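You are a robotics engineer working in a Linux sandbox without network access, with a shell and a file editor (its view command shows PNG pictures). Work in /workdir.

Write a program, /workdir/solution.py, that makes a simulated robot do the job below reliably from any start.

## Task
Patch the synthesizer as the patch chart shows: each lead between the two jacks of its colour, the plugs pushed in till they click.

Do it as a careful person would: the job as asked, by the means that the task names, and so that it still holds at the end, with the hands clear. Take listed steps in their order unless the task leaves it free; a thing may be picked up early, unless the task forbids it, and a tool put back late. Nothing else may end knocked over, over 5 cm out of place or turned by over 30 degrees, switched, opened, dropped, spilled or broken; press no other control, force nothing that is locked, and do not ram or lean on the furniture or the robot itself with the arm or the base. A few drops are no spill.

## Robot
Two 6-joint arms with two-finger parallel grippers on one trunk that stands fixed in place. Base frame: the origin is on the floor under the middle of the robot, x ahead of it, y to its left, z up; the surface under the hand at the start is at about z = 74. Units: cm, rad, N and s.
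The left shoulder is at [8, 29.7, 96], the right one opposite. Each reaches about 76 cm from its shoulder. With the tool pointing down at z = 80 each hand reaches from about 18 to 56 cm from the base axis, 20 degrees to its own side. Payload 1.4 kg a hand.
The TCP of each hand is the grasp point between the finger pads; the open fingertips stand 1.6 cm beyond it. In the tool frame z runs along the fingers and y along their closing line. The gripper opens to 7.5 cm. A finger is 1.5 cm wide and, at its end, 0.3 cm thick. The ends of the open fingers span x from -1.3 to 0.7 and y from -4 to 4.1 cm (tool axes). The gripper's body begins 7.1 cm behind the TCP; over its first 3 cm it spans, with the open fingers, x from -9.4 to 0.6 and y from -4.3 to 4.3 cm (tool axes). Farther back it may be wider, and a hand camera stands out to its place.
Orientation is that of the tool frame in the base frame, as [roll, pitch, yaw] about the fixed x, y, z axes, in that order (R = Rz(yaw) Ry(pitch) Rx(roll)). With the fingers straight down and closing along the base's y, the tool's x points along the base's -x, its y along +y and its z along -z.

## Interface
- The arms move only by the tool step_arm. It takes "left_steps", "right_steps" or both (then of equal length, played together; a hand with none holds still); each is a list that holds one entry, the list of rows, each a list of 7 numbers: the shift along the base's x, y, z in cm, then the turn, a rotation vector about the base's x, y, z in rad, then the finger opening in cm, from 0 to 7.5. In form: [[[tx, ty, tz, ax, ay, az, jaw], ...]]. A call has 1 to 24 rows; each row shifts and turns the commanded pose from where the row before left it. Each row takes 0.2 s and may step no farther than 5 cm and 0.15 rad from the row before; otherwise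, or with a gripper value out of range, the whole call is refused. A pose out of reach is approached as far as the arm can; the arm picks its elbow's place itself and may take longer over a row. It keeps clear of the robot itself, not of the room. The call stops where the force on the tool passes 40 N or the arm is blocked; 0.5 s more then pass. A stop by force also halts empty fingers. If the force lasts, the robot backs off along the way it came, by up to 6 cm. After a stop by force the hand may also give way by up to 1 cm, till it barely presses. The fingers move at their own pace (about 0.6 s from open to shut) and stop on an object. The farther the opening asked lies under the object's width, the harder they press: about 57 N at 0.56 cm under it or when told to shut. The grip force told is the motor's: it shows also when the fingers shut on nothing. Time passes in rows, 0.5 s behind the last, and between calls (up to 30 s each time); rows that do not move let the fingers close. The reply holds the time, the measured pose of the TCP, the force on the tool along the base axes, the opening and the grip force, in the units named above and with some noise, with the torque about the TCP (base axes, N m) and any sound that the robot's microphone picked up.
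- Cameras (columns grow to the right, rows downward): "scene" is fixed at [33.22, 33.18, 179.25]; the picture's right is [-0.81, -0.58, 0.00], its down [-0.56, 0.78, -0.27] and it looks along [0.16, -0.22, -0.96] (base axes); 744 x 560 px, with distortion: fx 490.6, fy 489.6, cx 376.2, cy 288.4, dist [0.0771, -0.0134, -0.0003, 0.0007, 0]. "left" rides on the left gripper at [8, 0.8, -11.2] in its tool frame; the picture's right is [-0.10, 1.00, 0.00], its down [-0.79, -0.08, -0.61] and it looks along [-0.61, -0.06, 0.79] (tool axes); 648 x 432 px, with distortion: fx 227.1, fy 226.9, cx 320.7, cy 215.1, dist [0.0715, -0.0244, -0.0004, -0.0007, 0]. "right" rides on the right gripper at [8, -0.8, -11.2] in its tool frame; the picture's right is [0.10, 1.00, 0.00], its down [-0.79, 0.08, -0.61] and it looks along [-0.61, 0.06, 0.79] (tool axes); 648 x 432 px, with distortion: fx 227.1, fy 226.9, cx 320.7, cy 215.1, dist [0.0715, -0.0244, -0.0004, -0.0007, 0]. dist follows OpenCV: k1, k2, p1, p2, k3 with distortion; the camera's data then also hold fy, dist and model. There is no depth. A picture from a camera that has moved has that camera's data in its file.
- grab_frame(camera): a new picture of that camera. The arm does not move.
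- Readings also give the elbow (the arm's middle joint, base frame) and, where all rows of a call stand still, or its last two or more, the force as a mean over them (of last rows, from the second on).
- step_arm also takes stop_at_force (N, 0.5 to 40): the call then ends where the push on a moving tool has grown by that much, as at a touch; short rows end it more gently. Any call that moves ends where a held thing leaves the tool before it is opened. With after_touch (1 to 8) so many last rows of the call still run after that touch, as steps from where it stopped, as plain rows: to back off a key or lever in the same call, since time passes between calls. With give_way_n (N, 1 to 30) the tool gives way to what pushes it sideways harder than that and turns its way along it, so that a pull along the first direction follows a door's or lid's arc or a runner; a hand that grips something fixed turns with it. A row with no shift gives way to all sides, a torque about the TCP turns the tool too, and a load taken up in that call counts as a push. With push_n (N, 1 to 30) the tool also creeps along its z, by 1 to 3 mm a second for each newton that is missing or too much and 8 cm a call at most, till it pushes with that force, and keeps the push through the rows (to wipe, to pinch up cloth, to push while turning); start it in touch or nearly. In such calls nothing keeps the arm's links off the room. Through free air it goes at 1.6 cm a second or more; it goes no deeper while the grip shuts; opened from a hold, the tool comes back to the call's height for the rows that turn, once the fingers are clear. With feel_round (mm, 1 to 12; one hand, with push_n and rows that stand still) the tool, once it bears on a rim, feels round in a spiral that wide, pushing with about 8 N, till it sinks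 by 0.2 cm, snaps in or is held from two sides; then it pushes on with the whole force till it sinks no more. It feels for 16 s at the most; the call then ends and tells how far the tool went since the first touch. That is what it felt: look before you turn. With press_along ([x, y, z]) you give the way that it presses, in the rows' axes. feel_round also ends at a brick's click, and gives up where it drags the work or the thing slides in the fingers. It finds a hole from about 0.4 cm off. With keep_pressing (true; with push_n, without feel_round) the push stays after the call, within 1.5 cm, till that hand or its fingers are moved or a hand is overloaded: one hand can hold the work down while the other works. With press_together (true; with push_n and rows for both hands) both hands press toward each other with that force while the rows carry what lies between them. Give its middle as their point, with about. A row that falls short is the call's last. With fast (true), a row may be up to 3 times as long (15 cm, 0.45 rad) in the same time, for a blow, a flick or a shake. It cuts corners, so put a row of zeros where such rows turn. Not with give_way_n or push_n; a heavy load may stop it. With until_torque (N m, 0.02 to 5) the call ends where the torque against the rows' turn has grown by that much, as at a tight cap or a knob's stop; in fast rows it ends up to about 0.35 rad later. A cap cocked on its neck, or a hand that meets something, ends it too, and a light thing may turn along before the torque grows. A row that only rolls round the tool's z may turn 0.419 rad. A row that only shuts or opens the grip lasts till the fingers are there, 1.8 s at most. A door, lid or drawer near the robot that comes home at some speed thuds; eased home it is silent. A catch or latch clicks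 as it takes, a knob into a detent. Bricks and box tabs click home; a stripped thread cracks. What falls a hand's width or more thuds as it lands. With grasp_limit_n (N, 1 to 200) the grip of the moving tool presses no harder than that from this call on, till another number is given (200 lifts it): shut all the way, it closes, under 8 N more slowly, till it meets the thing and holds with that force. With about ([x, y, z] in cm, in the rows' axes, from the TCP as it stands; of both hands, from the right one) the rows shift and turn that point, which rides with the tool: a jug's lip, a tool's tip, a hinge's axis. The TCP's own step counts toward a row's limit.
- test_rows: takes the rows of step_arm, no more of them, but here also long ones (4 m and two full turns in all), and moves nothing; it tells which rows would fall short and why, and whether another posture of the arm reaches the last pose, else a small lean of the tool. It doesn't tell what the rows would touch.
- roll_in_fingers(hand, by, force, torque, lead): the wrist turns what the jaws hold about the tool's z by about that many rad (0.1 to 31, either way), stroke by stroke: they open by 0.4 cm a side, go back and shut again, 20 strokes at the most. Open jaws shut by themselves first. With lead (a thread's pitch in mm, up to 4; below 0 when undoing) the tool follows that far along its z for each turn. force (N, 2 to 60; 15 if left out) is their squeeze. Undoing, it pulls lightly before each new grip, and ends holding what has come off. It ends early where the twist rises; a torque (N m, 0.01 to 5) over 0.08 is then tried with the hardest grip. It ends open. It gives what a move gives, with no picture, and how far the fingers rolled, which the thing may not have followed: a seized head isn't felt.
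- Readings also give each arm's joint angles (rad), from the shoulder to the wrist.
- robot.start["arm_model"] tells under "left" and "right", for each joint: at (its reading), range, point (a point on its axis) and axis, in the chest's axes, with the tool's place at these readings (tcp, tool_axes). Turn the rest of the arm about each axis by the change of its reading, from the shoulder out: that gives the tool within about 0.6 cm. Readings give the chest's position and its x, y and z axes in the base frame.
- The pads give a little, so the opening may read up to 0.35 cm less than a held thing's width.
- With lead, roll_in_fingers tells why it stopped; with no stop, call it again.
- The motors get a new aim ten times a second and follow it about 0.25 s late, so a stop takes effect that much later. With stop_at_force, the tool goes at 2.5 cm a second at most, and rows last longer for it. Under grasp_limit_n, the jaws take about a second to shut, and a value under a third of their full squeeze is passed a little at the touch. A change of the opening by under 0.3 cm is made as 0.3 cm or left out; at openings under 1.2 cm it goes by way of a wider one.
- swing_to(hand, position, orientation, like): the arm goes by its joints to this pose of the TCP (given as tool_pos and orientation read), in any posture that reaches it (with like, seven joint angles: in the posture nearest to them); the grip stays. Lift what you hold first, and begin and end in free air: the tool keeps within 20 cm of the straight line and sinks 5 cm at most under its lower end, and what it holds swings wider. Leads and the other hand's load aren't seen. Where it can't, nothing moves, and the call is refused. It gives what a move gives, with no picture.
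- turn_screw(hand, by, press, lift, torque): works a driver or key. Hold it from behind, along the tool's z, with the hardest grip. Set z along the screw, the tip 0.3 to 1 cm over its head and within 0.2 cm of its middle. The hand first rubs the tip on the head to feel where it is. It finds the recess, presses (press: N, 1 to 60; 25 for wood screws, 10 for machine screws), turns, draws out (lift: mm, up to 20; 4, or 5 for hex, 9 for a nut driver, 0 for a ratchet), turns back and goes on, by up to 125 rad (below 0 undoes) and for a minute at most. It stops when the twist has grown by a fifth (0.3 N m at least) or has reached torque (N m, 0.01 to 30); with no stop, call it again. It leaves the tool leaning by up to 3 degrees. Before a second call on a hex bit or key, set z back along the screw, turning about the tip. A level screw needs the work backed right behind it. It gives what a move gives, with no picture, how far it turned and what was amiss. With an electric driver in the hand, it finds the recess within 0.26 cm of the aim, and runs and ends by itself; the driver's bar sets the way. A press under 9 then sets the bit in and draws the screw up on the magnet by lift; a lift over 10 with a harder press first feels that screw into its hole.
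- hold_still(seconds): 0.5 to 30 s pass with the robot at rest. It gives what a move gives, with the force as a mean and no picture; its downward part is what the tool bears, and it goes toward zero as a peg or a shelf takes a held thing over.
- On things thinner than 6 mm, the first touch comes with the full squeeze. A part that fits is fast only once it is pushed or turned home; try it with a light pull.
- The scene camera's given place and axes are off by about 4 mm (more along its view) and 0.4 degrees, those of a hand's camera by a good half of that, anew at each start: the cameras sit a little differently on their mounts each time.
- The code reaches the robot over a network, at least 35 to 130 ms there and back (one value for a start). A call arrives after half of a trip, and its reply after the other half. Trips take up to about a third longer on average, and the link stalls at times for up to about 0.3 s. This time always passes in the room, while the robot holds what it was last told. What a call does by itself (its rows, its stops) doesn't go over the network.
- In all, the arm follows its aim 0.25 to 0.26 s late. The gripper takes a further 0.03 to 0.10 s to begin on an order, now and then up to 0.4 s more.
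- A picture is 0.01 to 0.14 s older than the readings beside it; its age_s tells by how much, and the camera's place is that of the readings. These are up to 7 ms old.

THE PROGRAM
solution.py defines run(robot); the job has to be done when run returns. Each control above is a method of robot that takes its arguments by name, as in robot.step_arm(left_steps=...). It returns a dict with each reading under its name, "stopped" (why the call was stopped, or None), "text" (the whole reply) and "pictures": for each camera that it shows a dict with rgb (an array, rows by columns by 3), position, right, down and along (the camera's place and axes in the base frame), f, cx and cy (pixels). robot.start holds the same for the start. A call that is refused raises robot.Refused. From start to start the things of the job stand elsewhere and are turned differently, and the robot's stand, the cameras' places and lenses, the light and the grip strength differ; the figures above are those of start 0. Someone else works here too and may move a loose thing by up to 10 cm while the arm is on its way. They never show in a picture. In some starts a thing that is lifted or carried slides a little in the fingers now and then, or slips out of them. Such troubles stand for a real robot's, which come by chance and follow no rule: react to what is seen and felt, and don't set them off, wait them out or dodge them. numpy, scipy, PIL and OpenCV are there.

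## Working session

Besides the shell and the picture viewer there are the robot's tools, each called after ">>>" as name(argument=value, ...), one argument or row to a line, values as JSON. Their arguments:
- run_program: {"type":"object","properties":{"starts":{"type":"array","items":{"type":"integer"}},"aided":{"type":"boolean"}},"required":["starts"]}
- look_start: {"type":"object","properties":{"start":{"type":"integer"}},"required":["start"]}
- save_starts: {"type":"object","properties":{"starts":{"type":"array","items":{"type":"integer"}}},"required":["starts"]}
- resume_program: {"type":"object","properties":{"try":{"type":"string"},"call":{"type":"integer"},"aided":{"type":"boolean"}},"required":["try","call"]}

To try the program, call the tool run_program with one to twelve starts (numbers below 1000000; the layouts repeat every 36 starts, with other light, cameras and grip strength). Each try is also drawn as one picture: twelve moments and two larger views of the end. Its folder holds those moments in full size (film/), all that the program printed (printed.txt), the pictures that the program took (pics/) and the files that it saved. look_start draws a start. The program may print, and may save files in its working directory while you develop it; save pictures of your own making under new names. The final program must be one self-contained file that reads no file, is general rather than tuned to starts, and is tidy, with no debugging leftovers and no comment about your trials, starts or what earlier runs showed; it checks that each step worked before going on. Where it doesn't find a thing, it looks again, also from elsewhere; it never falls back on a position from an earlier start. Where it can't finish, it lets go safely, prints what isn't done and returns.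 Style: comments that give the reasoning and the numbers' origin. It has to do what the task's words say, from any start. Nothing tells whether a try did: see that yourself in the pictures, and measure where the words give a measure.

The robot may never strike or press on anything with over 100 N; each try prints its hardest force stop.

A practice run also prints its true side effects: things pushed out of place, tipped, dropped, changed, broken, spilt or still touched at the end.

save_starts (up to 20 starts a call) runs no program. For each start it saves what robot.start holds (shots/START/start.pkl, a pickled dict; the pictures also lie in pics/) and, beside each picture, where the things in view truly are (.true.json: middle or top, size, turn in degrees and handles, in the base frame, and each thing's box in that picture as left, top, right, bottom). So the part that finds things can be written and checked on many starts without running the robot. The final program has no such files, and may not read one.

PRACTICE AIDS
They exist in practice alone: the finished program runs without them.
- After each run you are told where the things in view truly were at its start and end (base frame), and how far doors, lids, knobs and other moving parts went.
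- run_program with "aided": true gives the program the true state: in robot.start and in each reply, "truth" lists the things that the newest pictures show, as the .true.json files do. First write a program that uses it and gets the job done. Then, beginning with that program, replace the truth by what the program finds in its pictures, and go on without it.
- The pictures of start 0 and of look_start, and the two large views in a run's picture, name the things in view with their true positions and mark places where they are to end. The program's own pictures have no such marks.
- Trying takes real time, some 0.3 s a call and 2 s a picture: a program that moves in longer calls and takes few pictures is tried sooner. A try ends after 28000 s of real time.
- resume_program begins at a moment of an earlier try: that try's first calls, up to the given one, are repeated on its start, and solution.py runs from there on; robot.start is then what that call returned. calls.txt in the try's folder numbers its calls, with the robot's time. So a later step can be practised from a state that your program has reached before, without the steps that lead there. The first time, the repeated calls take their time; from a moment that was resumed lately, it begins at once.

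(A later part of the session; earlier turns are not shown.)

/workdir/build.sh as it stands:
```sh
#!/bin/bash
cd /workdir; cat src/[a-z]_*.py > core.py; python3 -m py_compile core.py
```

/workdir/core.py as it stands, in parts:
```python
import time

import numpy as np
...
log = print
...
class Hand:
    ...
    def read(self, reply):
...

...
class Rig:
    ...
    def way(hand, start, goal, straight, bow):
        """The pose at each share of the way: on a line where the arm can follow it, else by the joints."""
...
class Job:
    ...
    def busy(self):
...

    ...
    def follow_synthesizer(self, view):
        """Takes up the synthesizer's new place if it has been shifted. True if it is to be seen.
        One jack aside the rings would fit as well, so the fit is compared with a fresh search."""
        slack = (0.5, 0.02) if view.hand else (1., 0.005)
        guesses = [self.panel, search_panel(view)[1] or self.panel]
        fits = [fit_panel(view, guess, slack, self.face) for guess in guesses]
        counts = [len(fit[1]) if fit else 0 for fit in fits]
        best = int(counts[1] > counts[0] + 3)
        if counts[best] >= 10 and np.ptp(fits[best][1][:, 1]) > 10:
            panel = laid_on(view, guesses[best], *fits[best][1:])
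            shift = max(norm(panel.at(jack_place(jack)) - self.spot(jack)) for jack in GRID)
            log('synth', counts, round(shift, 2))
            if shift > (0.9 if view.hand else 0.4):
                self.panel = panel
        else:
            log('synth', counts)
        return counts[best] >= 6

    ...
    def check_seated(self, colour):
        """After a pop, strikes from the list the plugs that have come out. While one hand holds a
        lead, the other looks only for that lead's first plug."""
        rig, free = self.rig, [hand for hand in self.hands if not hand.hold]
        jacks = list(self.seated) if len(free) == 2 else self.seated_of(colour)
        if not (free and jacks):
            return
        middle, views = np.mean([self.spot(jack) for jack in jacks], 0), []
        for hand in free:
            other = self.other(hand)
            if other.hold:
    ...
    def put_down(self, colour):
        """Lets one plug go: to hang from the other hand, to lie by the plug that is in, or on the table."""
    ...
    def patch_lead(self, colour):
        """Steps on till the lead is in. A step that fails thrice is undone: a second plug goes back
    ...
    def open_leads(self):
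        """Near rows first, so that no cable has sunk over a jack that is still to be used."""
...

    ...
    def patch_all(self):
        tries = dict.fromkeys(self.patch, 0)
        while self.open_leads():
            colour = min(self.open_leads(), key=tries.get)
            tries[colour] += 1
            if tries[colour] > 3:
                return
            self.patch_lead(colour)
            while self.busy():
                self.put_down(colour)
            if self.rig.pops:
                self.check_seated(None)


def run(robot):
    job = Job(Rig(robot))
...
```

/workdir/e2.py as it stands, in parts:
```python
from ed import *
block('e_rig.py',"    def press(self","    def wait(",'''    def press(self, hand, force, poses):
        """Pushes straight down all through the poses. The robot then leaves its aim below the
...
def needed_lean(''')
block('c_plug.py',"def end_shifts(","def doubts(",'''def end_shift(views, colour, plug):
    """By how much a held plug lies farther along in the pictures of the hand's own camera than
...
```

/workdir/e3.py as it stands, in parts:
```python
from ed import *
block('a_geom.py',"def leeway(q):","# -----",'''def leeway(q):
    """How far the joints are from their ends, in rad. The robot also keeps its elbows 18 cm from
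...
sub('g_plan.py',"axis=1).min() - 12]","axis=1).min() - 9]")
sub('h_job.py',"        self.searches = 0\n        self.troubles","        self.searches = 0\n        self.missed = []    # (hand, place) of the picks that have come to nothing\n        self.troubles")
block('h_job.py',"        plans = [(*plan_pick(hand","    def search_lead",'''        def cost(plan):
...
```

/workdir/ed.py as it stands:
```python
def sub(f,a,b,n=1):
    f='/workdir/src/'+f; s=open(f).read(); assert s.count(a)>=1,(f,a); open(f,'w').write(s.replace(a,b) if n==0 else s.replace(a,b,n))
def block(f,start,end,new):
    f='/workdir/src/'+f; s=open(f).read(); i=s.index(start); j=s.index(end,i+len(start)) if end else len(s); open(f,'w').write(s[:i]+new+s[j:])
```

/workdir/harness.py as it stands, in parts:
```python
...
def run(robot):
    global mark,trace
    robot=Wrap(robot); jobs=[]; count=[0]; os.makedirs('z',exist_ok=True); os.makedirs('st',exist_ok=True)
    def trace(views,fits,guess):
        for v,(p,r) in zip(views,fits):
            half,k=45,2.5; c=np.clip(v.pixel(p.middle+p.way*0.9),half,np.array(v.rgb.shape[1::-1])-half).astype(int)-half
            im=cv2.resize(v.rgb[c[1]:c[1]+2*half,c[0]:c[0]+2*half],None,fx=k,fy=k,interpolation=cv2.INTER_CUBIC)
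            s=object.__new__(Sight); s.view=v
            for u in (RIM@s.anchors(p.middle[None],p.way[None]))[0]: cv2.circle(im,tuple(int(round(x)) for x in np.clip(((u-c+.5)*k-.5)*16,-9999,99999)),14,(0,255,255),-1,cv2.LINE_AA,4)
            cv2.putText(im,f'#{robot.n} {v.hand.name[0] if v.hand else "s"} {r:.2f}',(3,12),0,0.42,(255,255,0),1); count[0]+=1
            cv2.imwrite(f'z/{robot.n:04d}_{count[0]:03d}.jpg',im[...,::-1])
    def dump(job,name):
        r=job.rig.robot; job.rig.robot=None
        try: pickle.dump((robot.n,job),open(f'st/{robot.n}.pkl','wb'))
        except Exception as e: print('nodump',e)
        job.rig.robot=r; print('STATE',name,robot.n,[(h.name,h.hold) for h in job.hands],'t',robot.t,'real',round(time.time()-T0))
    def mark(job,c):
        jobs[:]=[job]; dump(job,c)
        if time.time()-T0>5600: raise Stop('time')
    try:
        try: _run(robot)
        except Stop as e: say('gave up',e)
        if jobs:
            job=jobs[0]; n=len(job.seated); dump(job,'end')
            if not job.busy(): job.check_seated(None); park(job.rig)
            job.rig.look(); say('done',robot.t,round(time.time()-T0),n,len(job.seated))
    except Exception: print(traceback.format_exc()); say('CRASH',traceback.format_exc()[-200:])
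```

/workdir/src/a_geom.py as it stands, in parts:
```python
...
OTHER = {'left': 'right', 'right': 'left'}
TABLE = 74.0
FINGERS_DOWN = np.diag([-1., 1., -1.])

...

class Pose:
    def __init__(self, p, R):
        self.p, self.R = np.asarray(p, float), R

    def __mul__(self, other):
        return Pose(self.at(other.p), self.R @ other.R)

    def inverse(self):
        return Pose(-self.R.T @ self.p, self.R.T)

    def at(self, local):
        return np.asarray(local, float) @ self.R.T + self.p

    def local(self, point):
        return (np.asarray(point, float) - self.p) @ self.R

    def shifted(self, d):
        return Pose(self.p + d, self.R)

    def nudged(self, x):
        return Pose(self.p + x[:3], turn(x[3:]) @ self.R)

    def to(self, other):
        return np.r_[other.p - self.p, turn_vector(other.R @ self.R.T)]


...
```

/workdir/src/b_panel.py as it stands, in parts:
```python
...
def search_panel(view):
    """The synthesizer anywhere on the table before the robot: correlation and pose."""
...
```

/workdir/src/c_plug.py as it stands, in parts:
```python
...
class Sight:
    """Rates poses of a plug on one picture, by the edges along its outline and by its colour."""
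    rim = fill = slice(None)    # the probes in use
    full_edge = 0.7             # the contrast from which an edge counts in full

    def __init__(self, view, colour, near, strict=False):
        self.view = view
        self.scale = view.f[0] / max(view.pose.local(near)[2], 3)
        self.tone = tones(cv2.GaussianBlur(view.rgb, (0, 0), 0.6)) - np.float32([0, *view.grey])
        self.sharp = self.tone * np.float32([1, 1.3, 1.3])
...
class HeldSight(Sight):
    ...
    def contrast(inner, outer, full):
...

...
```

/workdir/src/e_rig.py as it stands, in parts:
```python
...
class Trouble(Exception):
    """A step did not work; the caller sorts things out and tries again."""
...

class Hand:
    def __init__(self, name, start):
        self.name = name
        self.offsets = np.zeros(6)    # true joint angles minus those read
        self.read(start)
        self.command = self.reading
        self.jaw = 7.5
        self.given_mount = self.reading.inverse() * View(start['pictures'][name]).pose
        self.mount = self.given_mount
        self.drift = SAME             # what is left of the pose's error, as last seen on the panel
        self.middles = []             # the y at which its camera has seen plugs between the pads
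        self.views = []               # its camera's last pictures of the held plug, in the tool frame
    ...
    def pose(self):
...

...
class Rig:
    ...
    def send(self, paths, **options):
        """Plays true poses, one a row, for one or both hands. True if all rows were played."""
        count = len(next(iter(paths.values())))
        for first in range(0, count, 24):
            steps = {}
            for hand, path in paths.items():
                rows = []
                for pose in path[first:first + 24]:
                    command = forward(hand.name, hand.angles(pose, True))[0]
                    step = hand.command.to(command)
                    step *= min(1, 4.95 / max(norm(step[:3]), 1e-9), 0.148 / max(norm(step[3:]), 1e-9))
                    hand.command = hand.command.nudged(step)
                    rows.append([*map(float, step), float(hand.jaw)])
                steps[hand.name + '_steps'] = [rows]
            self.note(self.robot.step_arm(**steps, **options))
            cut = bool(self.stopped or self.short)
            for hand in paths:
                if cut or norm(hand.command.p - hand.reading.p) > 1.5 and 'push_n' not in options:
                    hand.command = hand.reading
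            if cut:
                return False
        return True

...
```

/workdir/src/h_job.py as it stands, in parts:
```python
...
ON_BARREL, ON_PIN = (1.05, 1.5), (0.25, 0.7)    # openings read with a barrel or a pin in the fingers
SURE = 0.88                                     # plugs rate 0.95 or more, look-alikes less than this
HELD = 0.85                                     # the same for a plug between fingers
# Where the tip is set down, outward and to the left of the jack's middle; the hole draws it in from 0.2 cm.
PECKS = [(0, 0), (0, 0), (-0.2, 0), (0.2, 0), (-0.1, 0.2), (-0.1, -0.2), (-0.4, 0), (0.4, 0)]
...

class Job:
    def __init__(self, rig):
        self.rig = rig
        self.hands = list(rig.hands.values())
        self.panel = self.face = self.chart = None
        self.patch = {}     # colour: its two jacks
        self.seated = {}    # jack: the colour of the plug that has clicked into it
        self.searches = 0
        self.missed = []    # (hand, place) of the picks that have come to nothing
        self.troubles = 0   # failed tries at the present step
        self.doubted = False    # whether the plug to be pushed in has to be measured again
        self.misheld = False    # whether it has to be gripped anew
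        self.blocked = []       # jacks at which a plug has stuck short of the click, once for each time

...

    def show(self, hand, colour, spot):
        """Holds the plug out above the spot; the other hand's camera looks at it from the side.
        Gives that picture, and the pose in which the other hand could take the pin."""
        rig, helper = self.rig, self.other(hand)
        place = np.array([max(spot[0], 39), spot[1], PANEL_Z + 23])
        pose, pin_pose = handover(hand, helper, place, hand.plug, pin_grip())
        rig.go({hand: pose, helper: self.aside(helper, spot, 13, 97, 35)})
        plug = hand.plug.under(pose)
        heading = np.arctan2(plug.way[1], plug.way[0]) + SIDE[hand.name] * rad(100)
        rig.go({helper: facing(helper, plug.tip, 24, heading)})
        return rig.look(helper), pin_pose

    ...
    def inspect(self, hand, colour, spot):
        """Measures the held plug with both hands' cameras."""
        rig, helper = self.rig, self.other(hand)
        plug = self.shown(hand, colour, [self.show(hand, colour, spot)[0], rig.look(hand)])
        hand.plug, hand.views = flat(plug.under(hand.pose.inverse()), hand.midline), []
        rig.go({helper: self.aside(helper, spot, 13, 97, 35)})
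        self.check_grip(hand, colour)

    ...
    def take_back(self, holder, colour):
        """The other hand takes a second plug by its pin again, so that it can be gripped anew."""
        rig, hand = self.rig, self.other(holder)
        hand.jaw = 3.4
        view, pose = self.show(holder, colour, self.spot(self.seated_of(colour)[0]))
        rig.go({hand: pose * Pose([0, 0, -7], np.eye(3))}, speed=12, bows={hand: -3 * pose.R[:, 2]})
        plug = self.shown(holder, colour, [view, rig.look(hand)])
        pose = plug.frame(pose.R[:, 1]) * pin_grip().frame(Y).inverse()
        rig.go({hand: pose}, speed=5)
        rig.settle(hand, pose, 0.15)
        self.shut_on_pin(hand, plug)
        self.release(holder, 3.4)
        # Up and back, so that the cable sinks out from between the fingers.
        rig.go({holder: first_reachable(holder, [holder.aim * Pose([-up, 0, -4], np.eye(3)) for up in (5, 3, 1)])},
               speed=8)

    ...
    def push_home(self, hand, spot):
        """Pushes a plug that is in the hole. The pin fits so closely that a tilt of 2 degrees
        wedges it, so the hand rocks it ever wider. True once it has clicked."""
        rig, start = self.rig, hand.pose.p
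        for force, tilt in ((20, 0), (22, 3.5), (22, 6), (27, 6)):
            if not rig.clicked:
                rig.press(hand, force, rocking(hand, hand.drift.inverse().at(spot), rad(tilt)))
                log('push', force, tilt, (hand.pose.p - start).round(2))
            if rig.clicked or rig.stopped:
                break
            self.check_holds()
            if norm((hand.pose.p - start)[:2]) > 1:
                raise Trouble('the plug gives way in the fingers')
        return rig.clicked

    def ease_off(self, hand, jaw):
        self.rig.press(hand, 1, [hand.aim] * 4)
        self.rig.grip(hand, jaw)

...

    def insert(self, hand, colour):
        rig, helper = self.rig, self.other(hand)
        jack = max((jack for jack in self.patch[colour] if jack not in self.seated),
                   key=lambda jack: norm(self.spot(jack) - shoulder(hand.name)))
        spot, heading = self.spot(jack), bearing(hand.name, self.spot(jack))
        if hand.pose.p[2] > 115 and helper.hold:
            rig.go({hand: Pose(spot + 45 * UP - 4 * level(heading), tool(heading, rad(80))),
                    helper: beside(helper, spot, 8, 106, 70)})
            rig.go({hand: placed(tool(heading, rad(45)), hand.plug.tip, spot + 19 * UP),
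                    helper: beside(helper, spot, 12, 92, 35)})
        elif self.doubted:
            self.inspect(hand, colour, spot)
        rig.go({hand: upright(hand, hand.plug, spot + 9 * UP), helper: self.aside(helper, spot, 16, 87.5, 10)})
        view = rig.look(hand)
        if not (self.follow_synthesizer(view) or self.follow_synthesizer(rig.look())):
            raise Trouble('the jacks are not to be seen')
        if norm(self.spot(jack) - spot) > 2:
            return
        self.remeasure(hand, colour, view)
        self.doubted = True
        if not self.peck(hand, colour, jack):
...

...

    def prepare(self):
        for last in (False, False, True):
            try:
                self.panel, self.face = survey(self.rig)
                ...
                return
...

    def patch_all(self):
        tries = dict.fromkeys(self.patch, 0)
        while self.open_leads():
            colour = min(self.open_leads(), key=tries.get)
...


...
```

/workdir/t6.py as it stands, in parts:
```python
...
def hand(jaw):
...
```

```bash
cd /workdir && cat src/b_panel.py src/d_chart.py; grep -h "grab_frame" runs/03[0-4]_start*/log.txt | grep -vE "'\} $" | head; grep -hoE "'heard': '[^']*'" runs/03[0-4]_start*/log.txt | sort | uniq -c; grep -hoE "'stopped': 'stopped in row [0-9]+ \([a-z]+ hand\): [^;(]*" runs/03[0-4]_start*/log.txt | sed 's/.*hand): //' | sort | uniq -c
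```

```text
# ---------------------------------------------------------------- the panel
# Panel frame: origin amid the jacks, x toward the knobs, y to the left. Sizes as measured on
# rectified pictures of the synthesizer: jacks 4.4 by 4.0 cm apart, rings 1.9 cm across.

PANEL_Z = TABLE + 5.1
FAR, NEAR, HALF = 12.0, -7.0, 14.5
MODULES = ['SEQ', 'OSC', 'LFO', 'ENV', 'FILTER', 'AMP']
LABELS = [['PITCH', 'WIDTH', 'SINE', 'GATE', 'CUT', 'IN'],
          ['GATE', 'OUT', 'RAMP', 'OUT', 'IN', 'PAN'],
          ['TICK', 'PITCH', 'SYNC', 'FLIP', 'OUT', 'LEVEL']]
GRID = [(col, row) for row in range(3) for col in range(6)]


def jack_place(jack):
    return np.array([4.0 * (1 - jack[1]), 4.4 * (2.5 - jack[0]), 0.])


def jack_name(jack):
    return f'{MODULES[jack[0]]} {LABELS[jack[1]][jack[0]]}'


def panel_pose(x, y, yaw, z=PANEL_Z):
    return Pose([x, y, z], rot_z(yaw))


def panel_drawing(scale):
    """The red channel of the panel, its words drawn as bars of their length."""
    k = 40
    image = np.full((int((FAR - NEAR) * k), int(2 * HALF * k)), 55, np.uint8)

    def px(x, y):
        return int(round((HALF - y) * k - .5)), int(round((FAR - x) * k - .5))

    for s in (1, -1):
        cv2.rectangle(image, px(FAR, HALF * s), px(NEAR, 13.4 * s), 120, -1)
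    for col, row in GRID:
        x, y, _ = jack_place((col, row))
        word = 0.26 * len(LABELS[row][col])
        cv2.circle(image, px(x, y), int(0.95 * k), 135, -1)
        cv2.circle(image, px(x, y), int(0.35 * k), 25, -1)
        cv2.rectangle(image, px(x - 1.2, y + word), px(x - 1.85, y - word), 150, -1)
        if row == 0:
            word = 0.27 * len(MODULES[col]) + 0.15
            cv2.rectangle(image, px(7.1, y + 2.1), px(5.55, y - 2.1), 215, -1)
            cv2.rectangle(image, px(6.7, y + word), px(5.95, y - word), 165, -1)
            cv2.circle(image, px(10.1, y), int(0.95 * k), 25, -1)
    return cv2.resize(image, None, fx=scale / k, fy=scale / k, interpolation=cv2.INTER_AREA)


def detail(grey, fine, coarse):
    """Band-passed log brightness, which is the same in any light."""
    g = np.log(grey.astype(np.float32) + 25)
    return cv2.GaussianBlur(g, (0, 0), fine) - cv2.GaussianBlur(g, (0, 0), coarse)


def best_match(image, template):
    """Correlation, row and column of the template's best place; 0 if that lies on the rim."""
    grain = 0.01 * (np.indices(image.shape).sum(0) % 2)    # so that a blank area matches nothing
    m = cv2.matchTemplate(np.float32(image + grain), template, cv2.TM_CCOEFF_NORMED)
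    _, score, _, (col, row) = cv2.minMaxLoc(m)
    if not (0 < col < m.shape[1] - 1 and 0 < row < m.shape[0] - 1):
        return 0., row, col

    def vertex(a, b, c):
        return 0.5 * (a - c) / min(a - 2 * b + c, -1e-9)

    return score, row + vertex(*m[row - 1:row + 2, col]), col + vertex(*m[row, col - 1:col + 2])


def search_panel(view):
    """The synthesizer anywhere on the table before the robot: correlation and pose."""
    scale, template = 4, detail(panel_drawing(4), 0.8, 4)
    best = (0., None)
    for yaw in rad(np.arange(-40, 41, 2.)):
        frame = panel_pose(46, 0, yaw)
        image = view.plan(frame, (38, 52), (72, 104), scale)[..., 0]
        score, row, col = best_match(detail(image, 0.6, 4), template)
        if score > best[0]:
            best = score, Pose(frame.at([38 - row / scale - FAR, 52 - col / scale - HALF, 0]), frame.R)
    return best


def aim_roughly(view, panel):
    """Corrects a hand camera's pose that may be off by up to 9 degrees, on the whole panel."""
    scale = 3
    template = detail(panel_drawing(scale), 0.7, 3)[4 * scale:]    # without the knobs, which stand up
    soft = cv2.GaussianBlur(view.rgb[..., 0], (0, 0), 1)
    best = (-1., view)
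    for a in range(-9, 10, 3):
        for b in range(-9, 10, 3):
            for c in range(-9, 10, 3):
                trial = view.moved(view.pose.nudged(np.r_[0, 0, 0, rad([a, b, c])]))
                image = trial.plan(panel, (FAR - 4 + 7, HALF + 7), (15 + 14, 2 * HALF + 14), scale, soft)
                score, row, col = best_match(detail(image, 0.5, 3), template)
                if score > best[0]:
                    shift = panel.R @ [row / scale - 7, col / scale - 7, 0]
                    best = score, trial.moved(trial.pose.shifted(shift))
    return best[1]


DRAWN = detail(panel_drawing(10), 1.0, 12)


def panel_detail(view, panel, border=0):
    """The panel's map at 10 pixels a cm, with what is strongly coloured left blank: the leads."""
    image = view.plan(panel, (FAR + border, HALF + border), (FAR - NEAR + 2 * border, 2 * HALF + 2 * border), 10)
    # The panel's own colours lie on a line from its blue-grey to the cream of its words.
    chroma = cv2.GaussianBlur(tones(image)[..., 1:], (0, 0), 1) - np.float32(view.grey)
    coloured = np.hypot((chroma @ [0.39, 0.92] - 0.03) / 0.42, chroma @ [0.92, -0.39] / 0.18) > 1
    keep = np.float32(cv2.erode(np.uint8(~coloured & image.any(-1)), np.ones((5, 5)))) + 1e-4
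    g = np.log(image[..., 0].astype(np.float32) + 25)
    fine, coarse = (cv2.GaussianBlur(g * keep, (0, 0), s) / cv2.GaussianBlur(keep, (0, 0), s) for s in (0.7, 12))
    return (fine - coarse) * cv2.GaussianBlur(keep, (0, 0), 1)


def ring_drawing():
    r = np.hypot(*np.mgrid[-11:12, -11:12]) / 10
    grey = 52 + 78 * np.clip((0.95 - r) * 10 + .5, 0, 1) - 110 * np.clip((0.35 - r) * 10 + .5, 0, 1)
    return cv2.GaussianBlur(grey.astype(np.float32), (0, 0), 1.0)


# Patches of the panel: their middle, and their size in mm up, down and to either side.
JACKS = [(jack_place(jack), (13, 20, 17)) for jack in GRID]
GAPS = [(np.array([6.3, 4.4 * k, 0]), (13, 13, 20)) for k in range(-2, 3)]
NAMES = [(np.array([6.3, 2.2 * k, 0]), (11, 11, 14)) for k in range(-5, 6)]
RINGS = [(jack_place(jack), (11, 11, 11)) for jack in GRID]
WORDS = [(jack_place(jack) - [1.6, 0, 0], (6, 7, 15)) for jack in GRID]


def find_marks(view, panel, reach, patches, face):
    """Panel points and their pixels, by patches cut from the panel's face or else by the drawn ring."""
    image, n = panel_detail(view, panel, 2), int(reach * 10)
    points, pixels = [], []
    for place, (up, down, side) in patches:
        r, c = int((FAR - place[0]) * 10), int((HALF - place[1]) * 10)
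        template = ring_drawing() if face is None else face[r - up:r + down + 1, c - side:c + side + 1]
        score, row, col = best_match(image[r + 20 - up - n:r + 21 + down + n,
                                           c + 20 - side - n:c + 21 + side + n], template)
        start = np.array([FAR - (r + .5) / 10, HALF - (c + .5) / 10, 0]) if face is None else place
        pixel = view.pixel(panel.at(start - [(row - n) / 10, (col - n) / 10, 0]))
        if score > 0.55 and view.inside(pixel, 6):
            points.append(place)
            pixels.append(pixel)
    return np.array(points), np.array(pixels)


def laid_on(view, panel, points, pixels):
    """The panel shifted and turned on the table so that its points show at these pixels."""
    def moved(x):
        return panel * panel_pose(*x, 0)

    return moved(least_squares(lambda x: (view.pixel(moved(x).at(points)) - pixels).ravel(), np.zeros(3)).x)


def whole(seen):
    """Whether a fit has jacks in all rows and columns, so that it can't be one jack aside."""
    return seen is not None and len(seen[1]) >= 10 and (np.ptp(seen[1], axis=0)[:2] > [7, 21]).all()


def fit_panel(view, panel, slack, face=None):
    """Refits the camera's pose to the panel; slack is its doubt in cm and rad. Till the panel's own
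    face is known, the drawing serves, and last the rings alone, as the drawn words are inexact.
    Gives the refitted view and the marks that agree with it, or None."""
    weight = 0.3 / np.repeat(slack, 3)
    x = np.zeros(6)
    stages = [(1.4, JACKS + GAPS, DRAWN), (0.8, JACKS + GAPS, DRAWN), (0.4, RINGS, None)]
    if face is not None:
        stages = [(1.4, JACKS + NAMES, face), (0.7, JACKS + NAMES, face), (0.4, RINGS + WORDS + NAMES, face)]
    for stage in stages:
        points, pixels = find_marks(view.moved(view.pose.nudged(x)), panel, *stage)
        if len(points) < 4:
            return None

        def misfit(x):
            return np.r_[(view.moved(view.pose.nudged(x)).pixel(panel.at(points)) - pixels).ravel(), x * weight]

        for loss in ('soft_l1', 'cauchy'):
            x = least_squares(misfit, x, loss=loss, f_scale=0.7, x_scale=np.repeat(slack, 3), max_nfev=30).x
    good = np.linalg.norm(misfit(x)[:-6].reshape(-1, 2), axis=1) < 1
    return (view.moved(view.pose.nudged(x)), points[good], pixels[good]) if good.sum() >= 4 else None


# ---------------------------------------------------------------- the chart
# Chart frame: origin amid the card's lower edge, x up the card, y to the left. As measured on
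# rectified pictures, the card is 30 by 42 cm, leans at 60 degrees and draws the jacks as discs
# of 2 cm, 6.52 by 4.45 cm apart.

CARD_TOP, CARD_HALF, CARD_LEAN = 30., 21., rad(60)


def disc_place(jack):
    return np.array([17.1 + 4.45 * (1 - jack[1]), 6.52 * (2.5 - jack[0]), 0.])


def chart_drawing(scale):
    """The card without its colours: a grey field in columns, the discs' rims and holes, the key."""
    k = 20
    image = np.full((int((CARD_TOP + 2) * k), int((2 * CARD_HALF + 2) * k)), 125, np.uint8)

    def box(x0, x1, y0, y1, grey):
        cv2.rectangle(image, px(x0, y0), px(x1, y1), grey, -1)

    def px(x, y):
        return int(round((CARD_HALF + 1 - y) * k - .5)), int(round((CARD_TOP + 1 - x) * k - .5))

    box(0, CARD_TOP, -CARD_HALF, CARD_HALF, 200)
    box(27.6, 29.4, -7.8, 19.6, 110)
    box(8.9, 27.1, -19.7, 19.7, 160)
    for x in (1.7, 3.6, 5.45, 7.3):
        for y in (18.85, -1.25):
            box(x - 0.7, x + 0.7, y - 1, y + 1, 100)
            box(x - 0.45, x + 0.45, y - 15, y - 1.5, 120)
    for col, row in GRID:
        x, y, _ = disc_place((col, row))
        word = 0.3 * len(LABELS[row][col])
        cv2.circle(image, px(x, y), k, 100, -1)
        cv2.circle(image, px(x, y), int(0.35 * k), 40, -1)
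        box(x - 1.95, x - 1.3, y - word, y + word, 110)
        if row == 0:
            box(24.9, 26.1, y - 2.1, y + 2.1, 100)
    return cv2.resize(image, None, fx=scale / k, fy=scale / k, interpolation=cv2.INTER_AREA)


def search_chart(view, panel):
    """The chart behind the synthesizer: correlation and pose."""
    grey = cv2.GaussianBlur(cv2.cvtColor(view.rgb, cv2.COLOR_RGB2GRAY), (0, 0), 0.7)

    def trial(foot, yaw, scale, template):
        frame = Pose(foot, rot_z(yaw) @ rot_y(-CARD_LEAN))
        image = view.plan(frame, (CARD_TOP + 3.5, CARD_HALF + 21), (CARD_TOP + 7, 2 * CARD_HALF + 42), scale, grey)
        score, row, col = best_match(detail(image, 0.6, 1.5 * scale), template)
        return score, yaw, Pose(frame.at([2.5 - row / scale, 20 - col / scale, 0]), frame.R)

    template = detail(chart_drawing(2), 0.7, 3)
    best = max((trial([x, panel.p[1], TABLE], yaw, 2, template) for x in np.arange(panel.p[0] + 10, 82, 2)
                for yaw in rad(np.arange(-32, 33, 4))), key=lambda found: found[0])
    template = detail(chart_drawing(4), 0.8, 6)
    for step in (1, 0.5, 0.25):
        _, yaw, pose = best
        best = max((trial([pose.p[0] + dx * step, pose.p[1], TABLE], yaw + rad(dy) * step, 4, template)
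                    for dx in (-1, 0, 1) for dy in (-2, 0, 2)), key=lambda found: found[0])
    return best[0], best[2]


def read_chart(view, chart):
    """{colour: its two jacks}, or None unless each colour on the card marks just two discs."""
    tone = tones(view.rgb)
    ring = np.array([0.62 * level(a) for a in np.arange(16) * np.pi / 8])
    marked = {}
    for jack in GRID:
        uv = view.pixel(chart.at(disc_place(jack) + np.vstack([ring, 2.6 * ring])))
        if not view.inside(uv).all():
            return None
        inner, outer = probe(tone, uv[None])[0].reshape(2, -1, 3)
        # The grey field round a disc is its white balance; unused discs are grey, too.
        disc = np.median(inner, 0) - np.percentile(outer, [70, 50, 50], axis=0).diagonal()
        # Bright light washes the colours out but keeps their hue; white then turns bluish.
        if disc[0] > -0.2 and disc[2] < 0.15:
            colour = 'pink' if disc[1] > 0.055 else 'white' if disc[0] - 0.5 * disc[2] > 0.055 else None
        else:
            colour = max(HUES.keys() - {'pink', 'white'}, key=lambda name: unit(HUES[name]) @ disc[1:])
        if colour:
            marked.setdefault(colour, []).append(jack)
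    return marked if marked and all(len(jacks) == 2 for jacks in marked.values()) else None
  #2 grab_frame {'camera': 'scene'}
  #3 grab_frame {'camera': 'scene'}
  #5 grab_frame {'camera': 'left'}
  #7 grab_frame {'camera': 'left'}
  #9 grab_frame {'camera': 'left'}
  #11 grab_frame {'camera': 'left'}
  #13 grab_frame {'camera': 'left'}
  #15 grab_frame {'camera': 'left'}
  #19 grab_frame {'camera': 'right'}
  #21 grab_frame {'camera': 'right'}
     58 'heard': 'pop'
      1 'heard': 'pop, pop'
    775 'heard': 'snap'
     16 the force on the tool passed its limit at 40 N 
      1 the force on the tool passed its limit at 44 N 
      1 the held thing left the tool
```

```bash
cd /workdir && grep -h "grab_frame" runs/03[1-4]_start*/log.txt | grep -vE "'\} ?$" | head; for r in 030 031 032 033 034; do echo $r $(cat runs/${r}_start*/log.txt | grep -c "'heard': 'pop") $(cat runs/${r}_start*/log.txt | grep -c "'heard': 'snap"); done; grep -h "^doubts" runs/03[34]_start*/log.txt | python3 -c "
import sys,re
for l in sys.stdin:
    v=[float(x) for x in re.findall(r': (?:np.float64\()?(-?[\d.]+)',l)]; print(len(v),max(v),end=' | ')
"; cat runs/034_start*/printed.txt | sort | uniq -c | head -20; head -30 runs/034_start65/calls.txt | cut -c1-150
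```

```text
030 5 162
031 1 175
032 53 54
033 0 192
034 0 192
16 -0.2 | 16 -0.2 | 16 -0.4 | 16 -0.3 | 16 -0.2 | 16 -0.4 | 16 -0.3 | 16 -0.2 | 16 -0.3 | 16 -0.2 | 16 -0.0 | 16 -0.3 | 16 -0.4 | 16 0.2 | 16 -0.4 | 16 -0.4 | 16 -0.4 | 16 -0.3 | 16 -0.4 | 16 -0.3 | 16 -0.4 | 16 -0.3 | 16 -0.4 | 16 -0.4 |       1 done 1233.8 3533 16 16
      1 done 1235.4 3609 16 16
      1 done 1254.0 3557 16 16
      1 done 1269.7 3661 16 16
      1 done 1280.9 3631 16 16
      1 done 1283.0 4026 16 16
      1 done 1292.4 3896 16 16
      1 done 1299.1 3781 16 16
      1 done 1303.5 4018 16 16
      1 done 1358.6 4190 16 16
      1 done 1380.0 4623 16 16
      1 done 1412.7 4193 16 16
1 4.4 s step_arm
2 4.5 s grab_frame
3 5.1 s grab_frame
4 8.4 s step_arm
5 11.7 s step_arm
6 11.8 s grab_frame
7 13.7 s step_arm
8 13.9 s grab_frame
9 15.8 s step_arm
10 16.0 s grab_frame
11 17.8 s step_arm
12 17.9 s grab_frame
13 21.0 s step_arm
14 21.2 s grab_frame
15 24.6 s step_arm
16 27.9 s step_arm
17 32.9 s step_arm
18 33.0 s grab_frame
19 35.1 s step_arm
20 35.2 s grab_frame
21 38.0 s step_arm
22 38.1 s grab_frame
23 40.6 s step_arm
24 40.7 s grab_frame
25 43.9 s step_arm
26 44.0 s grab_frame
27 47.6 s step_arm
28 50.8 s step_arm
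29 54.1 s step_arm
30 57.3 s step_arm
```

```bash
cd /workdir && python3 - <<'E'
from ed import *
sub('a_geom.py','import time\n','''"""Patches the synthesizer as its chart shows.

1. Both hands' cameras and the scene camera look at the jacks. That places the synthesizer and
   calibrates the arms, whose readings are some degrees off. Then the chart is read.
2. A lead is picked off the table and regripped in the air, till one hand has a plug by its barrel,
   in line with the fingers, and the other hand holds the second plug out of the way.
3. The hand's camera guides the plug to its jack, and the plug is pushed till its click is heard.
   The second plug is handed over and goes in likewise.

Each step is chosen by what the hands hold, so work goes on after a miss or a slip.
Lengths are in cm and angles in rad, in the base frame unless said otherwise.
"""
import time
''')
sub('h_job.py','''            if shift > (0.9 if view.hand else 0.4):
                self.panel = panel
        else:
            log('synth', counts)
''','''            if shift > (0.9 if view.hand else 0.4):    # less is within that camera's own error
                self.panel = panel
''')
sub('h_job.py','''            self.patch_lead(colour)
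            while self.busy():
                self.put_down(colour)
            if self.rig.pops:
                self.check_seated(None)
''','''            try:
                self.patch_lead(colour)
            finally:
                while self.busy():
                    self.put_down(colour)
            if self.rig.pops or not self.open_leads():
                self.check_seated(None)
''')
sub('h_job.py','''        """After a pop, strikes from the list the plugs that have come out. While one hand holds a
        lead, the other looks only for that lead's first plug."""''','''        """After a pop and at the end, strikes from the list the plugs that have come out. While one
        hand holds a lead, the other looks only for that lead's first plug."""''')
E
sed -i 's/            if not job.busy(): job.check_seated(None); park(job.rig)//' harness.py
cat > mkfinal.py <<'E'
import ast,sys
s=open('/workdir/core.py').read(); L=s.split('\n'); drop=set()
for n in ast.walk(ast.parse(s)):
    if isinstance(n,ast.Expr) and isinstance(n.value,ast.Call) and getattr(n.value.func,'id','') in ('log','trace','mark'): drop|=set(range(n.lineno-1,n.end_lineno))
    if isinstance(n,ast.Assign) and getattr(n.targets[0],'id','') in ('log','trace'): drop|=set(range(n.lineno-1,n.end_lineno))
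open(sys.argv[1],'w').write('\n'.join(l for k,l in enumerate(L) if k not in drop))
E
./build.sh; python3 mkfinal.py final.py; python3 -m py_compile final.py; python3 -m pyflakes final.py; wc final.py; awk 'length>120' final.py; grep -nE "\b(log|trace|mark)\(" final.py | grep -v np.log
python3 - <<'E'
import ast,re,collections
s=open('/workdir/final.py').read(); t=ast.parse(s)
words=collections.Counter([n.id for n in ast.walk(t) if isinstance(n,ast.Name) and isinstance(n.ctx,ast.Load)]+[n.attr for n in ast.walk(t) if isinstance(n,ast.Attribute) and isinstance(n.ctx,ast.Load)])
for n in ast.walk(t):
    if isinstance(n,(ast.FunctionDef,ast.ClassDef)) and not words[n.name] and not n.name.startswith('__'): print('unused def',n.name)
    if isinstance(n,ast.Attribute) and isinstance(n.ctx,ast.Store) and not words[n.attr]: print('unused attr',n.attr)
for n in t.body:
    if isinstance(n,ast.Assign):
        for m in ast.walk(n.targets[0]):
            if isinstance(m,ast.Name) and not words[m.id]: print('unused const',m.id)
for f in ast.walk(t):
    if isinstance(f,ast.FunctionDef):
        loads={n.id for n in ast.walk(f) if isinstance(n,ast.Name) and isinstance(n.ctx,ast.Load)}
        st={n.id for n in ast.walk(f) if isinstance(n,ast.Name) and isinstance(n.ctx,ast.Store)}|{a.arg for a in f.args.args}
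        if st-loads-{'_','self'}: print('unused local',f.name,st-loads-{'_','self'})
E
```

```text
 2032 12744 98524 final.py
    before, beyond = (contrast(*(at(end, r * side, ahead) for r in (0.2, 0.41)), 0.5) for ahead in (-steps, steps + 0.4))
unused def run
unused local show {'colour'}
python3.13: No module named pyflakes
```

```bash
cd /workdir && python3 - <<'E'
from ed import *
sub('a_geom.py','TABLE = 74.0\n',"TABLE = 74.0    # from the robot's description\n")
sub('a_geom.py','''class Pose:
''','''class Pose:
    """A frame by its origin p and its axes R. A step between two is a shift and a rotation vector."""

''')
sub('b_panel.py','''def search_panel(view):
    """The synthesizer anywhere on the table before the robot: correlation and pose."""''','''def search_panel(view):
    """The synthesizer anywhere within the arms' reach, facing the robot: correlation and pose."""''')
sub('c_plug.py','''    before, beyond = (contrast(*(at(end, r * side, ahead) for r in (0.2, 0.41)), 0.5) for ahead in (-steps, steps + 0.4))
''','''    before, beyond = (contrast(*(at(end, r * side, ahead) for r in (0.2, 0.41)), 0.5)
                      for ahead in (-steps, steps + 0.4))
''')
sub('c_plug.py','''    """Rates poses of a plug on one picture, by the edges along its outline and by its colour."""''','''    """Rates poses of a plug on one picture: up to 0.84 for the edges along its outline, and up to
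    0.5 for its colour."""''')
sub('e_rig.py','''class Hand:
    def __init__''','''class Hand:
    """One arm. `reading` and `command` are in the robot's terms, `pose` and `aim` as they truly are."""

    def __init__''')
sub('e_rig.py','''                    step *= min(1,''','''                    # A row may step 5 cm and 0.15 rad at most.
                    step *= min(1,''')
sub('e_rig.py','''            for hand in paths:
                if cut or''','''            for hand in paths:
                # After a stop the robot's aim is where the hand is; it sags by 1.5 cm at most.
                if cut or''')
sub('h_job.py','''SURE = 0.88                                     # plugs rate 0.95 or more, look-alikes less than this
HELD = 0.85                                     # the same for a plug between fingers
''','''SURE = 0.88                                     # more than an outline alone can rate: the colour must fit
HELD = 0.85                                     # the same for a plug between fingers
''')
sub('h_job.py','''class Job:
    def __init__''','''class Job:
    """What is known about the work, and its steps. A step that does not work raises Trouble."""

    def __init__''')
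sub('h_job.py','''        self.searches = 0
''','''        self.searches = 0   # the stand at which the next search for a lead begins
''')
sub('h_job.py','def show(self, hand, colour, spot):','def show(self, hand, spot):')
sub('h_job.py','self.show(hand, colour, spot)','self.show(hand, spot)')
sub('h_job.py','self.show(holder, colour, self.spot','self.show(holder, self.spot')
sub('h_job.py','''        rig, start = self.rig, hand.pose.p
        for force, tilt''','''        rig, start = self.rig, hand.pose.p
        # Friction adds some newtons to these, and the robot stops at 40 N.
        for force, tilt''')
sub('h_job.py','''    def ease_off(self, hand, jaw):
''','''    def ease_off(self, hand, jaw):
        """Takes the push off before the fingers open, lest they drop onto the panel."""
''')
sub('h_job.py','''    def insert(self, hand, colour):
''','''    def insert(self, hand, colour):
        """Puts the held plug into the farther of its free jacks, so that the hand need not reach
        over it for the second one."""
''')
sub('h_job.py','''    def prepare(self):
''','''    def prepare(self):
        """Finds the synthesizer and reads the chart."""
''')
sub('h_job.py','''    def patch_all(self):
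''','''    def patch_all(self):
        """A lead that will not go in is left for later; each has three turns."""
''')
E
./build.sh; python3 mkfinal.py final.py; python3 -m py_compile final.py; grep -n "self.show(" final.py; awk 'length>120' final.py; grep -n "#" final.py | cut -c1-170 | grep -v -- "------"
```

```text
1701:        plug = self.shown(hand, colour, [self.show(hand, spot)[0], rig.look(hand)])
1715:        view, pose = self.show(holder, self.spot(self.seated_of(colour)[0]))
28:TABLE = 74.0    # from the robot's description
114:# Link lengths and joint ranges are those of robot.start["arm_model"].
196:        r = np.minimum(x * x + y * y, 3.)    # the lens model holds only inside the picture
216:# Panel frame: origin amid the jacks, x toward the knobs, y to the left. Sizes as measured on
217:# rectified pictures of the synthesizer: jacks 4.4 by 4.0 cm apart, rings 1.9 cm across.
272:    grain = 0.01 * (np.indices(image.shape).sum(0) % 2)    # so that a blank area matches nothing
300:    template = detail(panel_drawing(scale), 0.7, 3)[4 * scale:]    # without the knobs, which stand up
321:    # The panel's own colours lie on a line from its blue-grey to the cream of its words.
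336:# Patches of the panel: their middle, and their size in mm up, down and to either side.
398:# Measured on close pictures: a pin 3 cm long and 0.6 thick, a barrel 3 cm long and 1.4 thick,
399:# then a tapered sleeve of 1.2 cm.
403:# Each lead's chroma (red against green, yellow against blue, in log units) beside the table's.
460:    rim = [(0.3, 0, 0.3, 0, 0, 1)] * 2    # from the tip, aside, ahead, bulge, normal aside, normal ahead
487:    rim = fill = slice(None)    # the probes in use
488:    full_edge = 0.7             # the contrast from which an edge counts in full
533:            # Its shaded side is a grey with faint edges: lighter than the fingers, unlike the wall.
558:    # The pin: an edge round its end, and edges on both sides that stop there.
565:    # The barrel: its colour ends at the rim of its front, which shows as an ellipse.
584:    pin = np.interp(shifts + 0.09, shifts, pin)    # blur makes the bright pin look this much longer
623:# Chart frame: origin amid the card's lower edge, x up the card, y to the left. As measured on
624:# rectified pictures, the card is 30 by 42 cm, leans at 60 degrees and draws the jacks as discs
625:# of 2 cm, 6.52 by 4.45 cm apart.
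694:        # The grey field round a disc is its white balance; unused discs are grey, too.
696:        # Bright light washes the colours out but keeps their hue; white then turns bluish.
717:    tone = tone[tone[:, 0] > np.percentile(tone[:, 0], 60) - 0.5]    # not the fingers, not the floor
770:        # A plug has one even ground on both sides; floorboards and cardboard have a colour, the table none.
815:        self.offsets = np.zeros(6)    # true joint angles minus those read
821:        self.drift = SAME             # what is left of the pose's error, as last seen on the panel
822:        self.middles = []             # the y at which its camera has seen plugs between the pads
823:        self.views = []               # its camera's last pictures of the held plug, in the tool frame
824:        self.plug = None              # the held plug, in the tool frame
825:        self.hold = None              # how it is held: 'across', 'pin' or 'barrel'
871:        self.grey = dict.fromkeys(robot.start['pictures'], (0., 0.1))    # each camera's white balance
872:        self.clicked = False    # whether a click has been heard since this was last cleared
873:        self.pops = 0           # plugs that have been heard to come out and are not yet accounted for
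895:                    # A row may step 5 cm and 0.15 rad at most.
903:                # After a stop the robot's aim is where the hand is; it sags by 1.5 cm at most.
944:            # Raised by the shoulder alone, the other joints stay within their ranges.
993:    # The doubts are those that the robot's description gives for joints and cameras.
1018:        # The play of the joints, about 1 mm, shifts all jacks of a picture alike: 1 pixel.
1046:# x, y to the hand's own side, z and lean. Between them their pictures cover all that the hands reach.
1109:    if max(misfits) > 3.5:    # in some postures a joint's play lies the other way
1112:    if max(misfits) > 8:    # a picture that is taken for one jack aside would be 30 pixels off
1118:# A lying plug can only be gripped across, and so it can't be pushed in between its neighbours.
1119:# The hands therefore regrip in the air: while one lets a plug hang by the cable, the other catches
1120:# it by the pin and holds it out, and the first takes it by the barrel, from behind.
1123:STATION_X, STATION_Y, STATION_Z = 45., 10., 117.    # a hanging plug's middle, in both arms' reach
1124:CABLE, CABLE_BEND = 27.5, 1.2                       # as measured on hanging leads
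1125:SWING_DECAY = 8.                                    # s for a swing to shrink to 1/e
1126:# Two places in the catching pose's frame for a close stereo pair: aside, and on the way in.
1326:            # The lowest fingertip comes down to the surface that the plug lies on, no farther.
1342:ON_BARREL, ON_PIN = (1.05, 1.5), (0.25, 0.7)    # openings read with a barrel or a pin in the fingers
1343:SURE = 0.88                                     # more than an outline alone can rate: the colour must fit
1344:HELD = 0.85                                     # the same for a plug between fingers
1345:# Where the tip is set down, outward and to the left of the jack's middle; the hole draws it in from 0.2 cm.
1347:INWARD = 0.12    # the arm and the pads yield outward by this much as the tip bears down
1366:        self.patch = {}     # colour: its two jacks
1367:        self.seated = {}    # jack: the colour of the plug that has clicked into it
1368:        self.searches = 0   # the stand at which the next search for a lead begins
1369:        self.missed = []    # (hand, place) of the picks that have come to nothing
1370:        self.troubles = 0   # failed tries at the present step
1371:        self.doubted = False    # whether the plug to be pushed in has to be measured again
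1372:        self.misheld = False    # whether it has to be gripped anew
1373:        self.blocked = []       # jacks at which a plug has stuck short of the click, once for each time
1421:            if shift > (0.9 if view.hand else 0.4):    # less is within that camera's own error
1474:        aside = 4 * (self.troubles % 3)    # each new round looks from other places
1486:                self.searches += k + 1    # should this come to nothing, the next search begins elsewhere
1513:        # Far out the arm's model is less true, so the fingertips are aimed to touch the table.
1545:                time.sleep(0.25)    # a swing takes about a second
1559:        # After a miss the holder turns and the catcher looks from another height.
1562:        plug = Plug(hanging(holder.plug.under(pose)) + 2.5 * UP, -UP)    # a kinked cable hangs higher
1572:        # Those views give the tilt. The arm's errors cancel only in views from near the grip.
1620:            # From straight behind the cable hides the plug in part, so the first look is from the side.
1632:        # The cable often bends aside. Fingers that came from behind would fold it in beside the
1633:        # barrel; from above they press it down and out of the grip.
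1668:        # A second plug is often hidden by its own cable; the white one is too like the rings.
1723:        # Up and back, so that the cable sinks out from between the fingers.
1743:        # Friction adds some newtons to these, and the robot stops at 40 N.
1820:            # On the panel the tip's height is known to 0.45 cm.
1830:                # What keeps it out then is a cable under the barrel, 0.3 cm thick.
1838:                # The tip lies on the panel, which tells what the camera can't: how far off it is.
1872:        # Up till the cable is out from between the fingers.
1898:        # Cables may hide an empty jack, so for each pop the most doubtful one counts as empty.
```

```bash
cd /workdir && cp final.py solution.py && rm -rf old/src_035 && cp -r src old/src_035 && cp final.py old/final_035.py && python3 - <<'E'
import ast,builtins,symtable
s=open('/workdir/solution.py').read()
import importlib.util
sp=importlib.util.spec_from_file_location('sol','/workdir/solution.py'); m=importlib.util.module_from_spec(sp); sp.loader.exec_module(m)
def walk(t):
    for y in t.get_symbols():
        if y.is_global() and y.is_referenced() and not hasattr(m,y.get_name()) and not hasattr(builtins,y.get_name()): print('undefined',t.get_name(),y.get_name())
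    for c in t.get_children(): walk(c)
walk(symtable.symtable(s,'s','exec')); print('ok', 'open(' in s)
E
tail -45 solution.py
```

```text
undefined top row
undefined top col
undefined top jack
undefined top k
undefined top name
undefined top side
ok False
        """Near rows first, so that no cable has sunk over a jack that is still to be used."""
        left = [colour for colour in self.patch if not self.is_patched(colour)]
        return sorted(left, key=lambda colour: (-sum(row for _, row in self.patch[colour]), colour == 'white'))

    def prepare(self):
        """Finds the synthesizer and reads the chart."""
        for last in (False, False, True):
            try:
                self.panel, self.face = survey(self.rig)
                self.patch, self.chart = self.read_patch()
                return
            except Trouble as trouble:
                if last:
                    raise
                print(f'{trouble}; looking again')

    def patch_all(self):
        """A lead that will not go in is left for later; each has three turns."""
        tries = dict.fromkeys(self.patch, 0)
        while self.open_leads():
            colour = min(self.open_leads(), key=tries.get)
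            tries[colour] += 1
            if tries[colour] > 3:
                return
            try:
                self.patch_lead(colour)
            finally:
                while self.busy():
                    self.put_down(colour)
            if self.rig.pops or not self.open_leads():
                self.check_seated(None)


def run(robot):
    job = Job(Rig(robot))
    try:
        job.prepare()
        job.patch_all()
    except (Trouble, robot.Refused) as trouble:
        print(f'stopped: {trouble}')
    park(job.rig)
    if not job.patch:
        print('not done: no lead is patched')
    for colour in job.open_leads():
        print(f'not done: the {colour} lead,', ' to '.join(jack_name(jack) for jack in job.patch[colour]))
```

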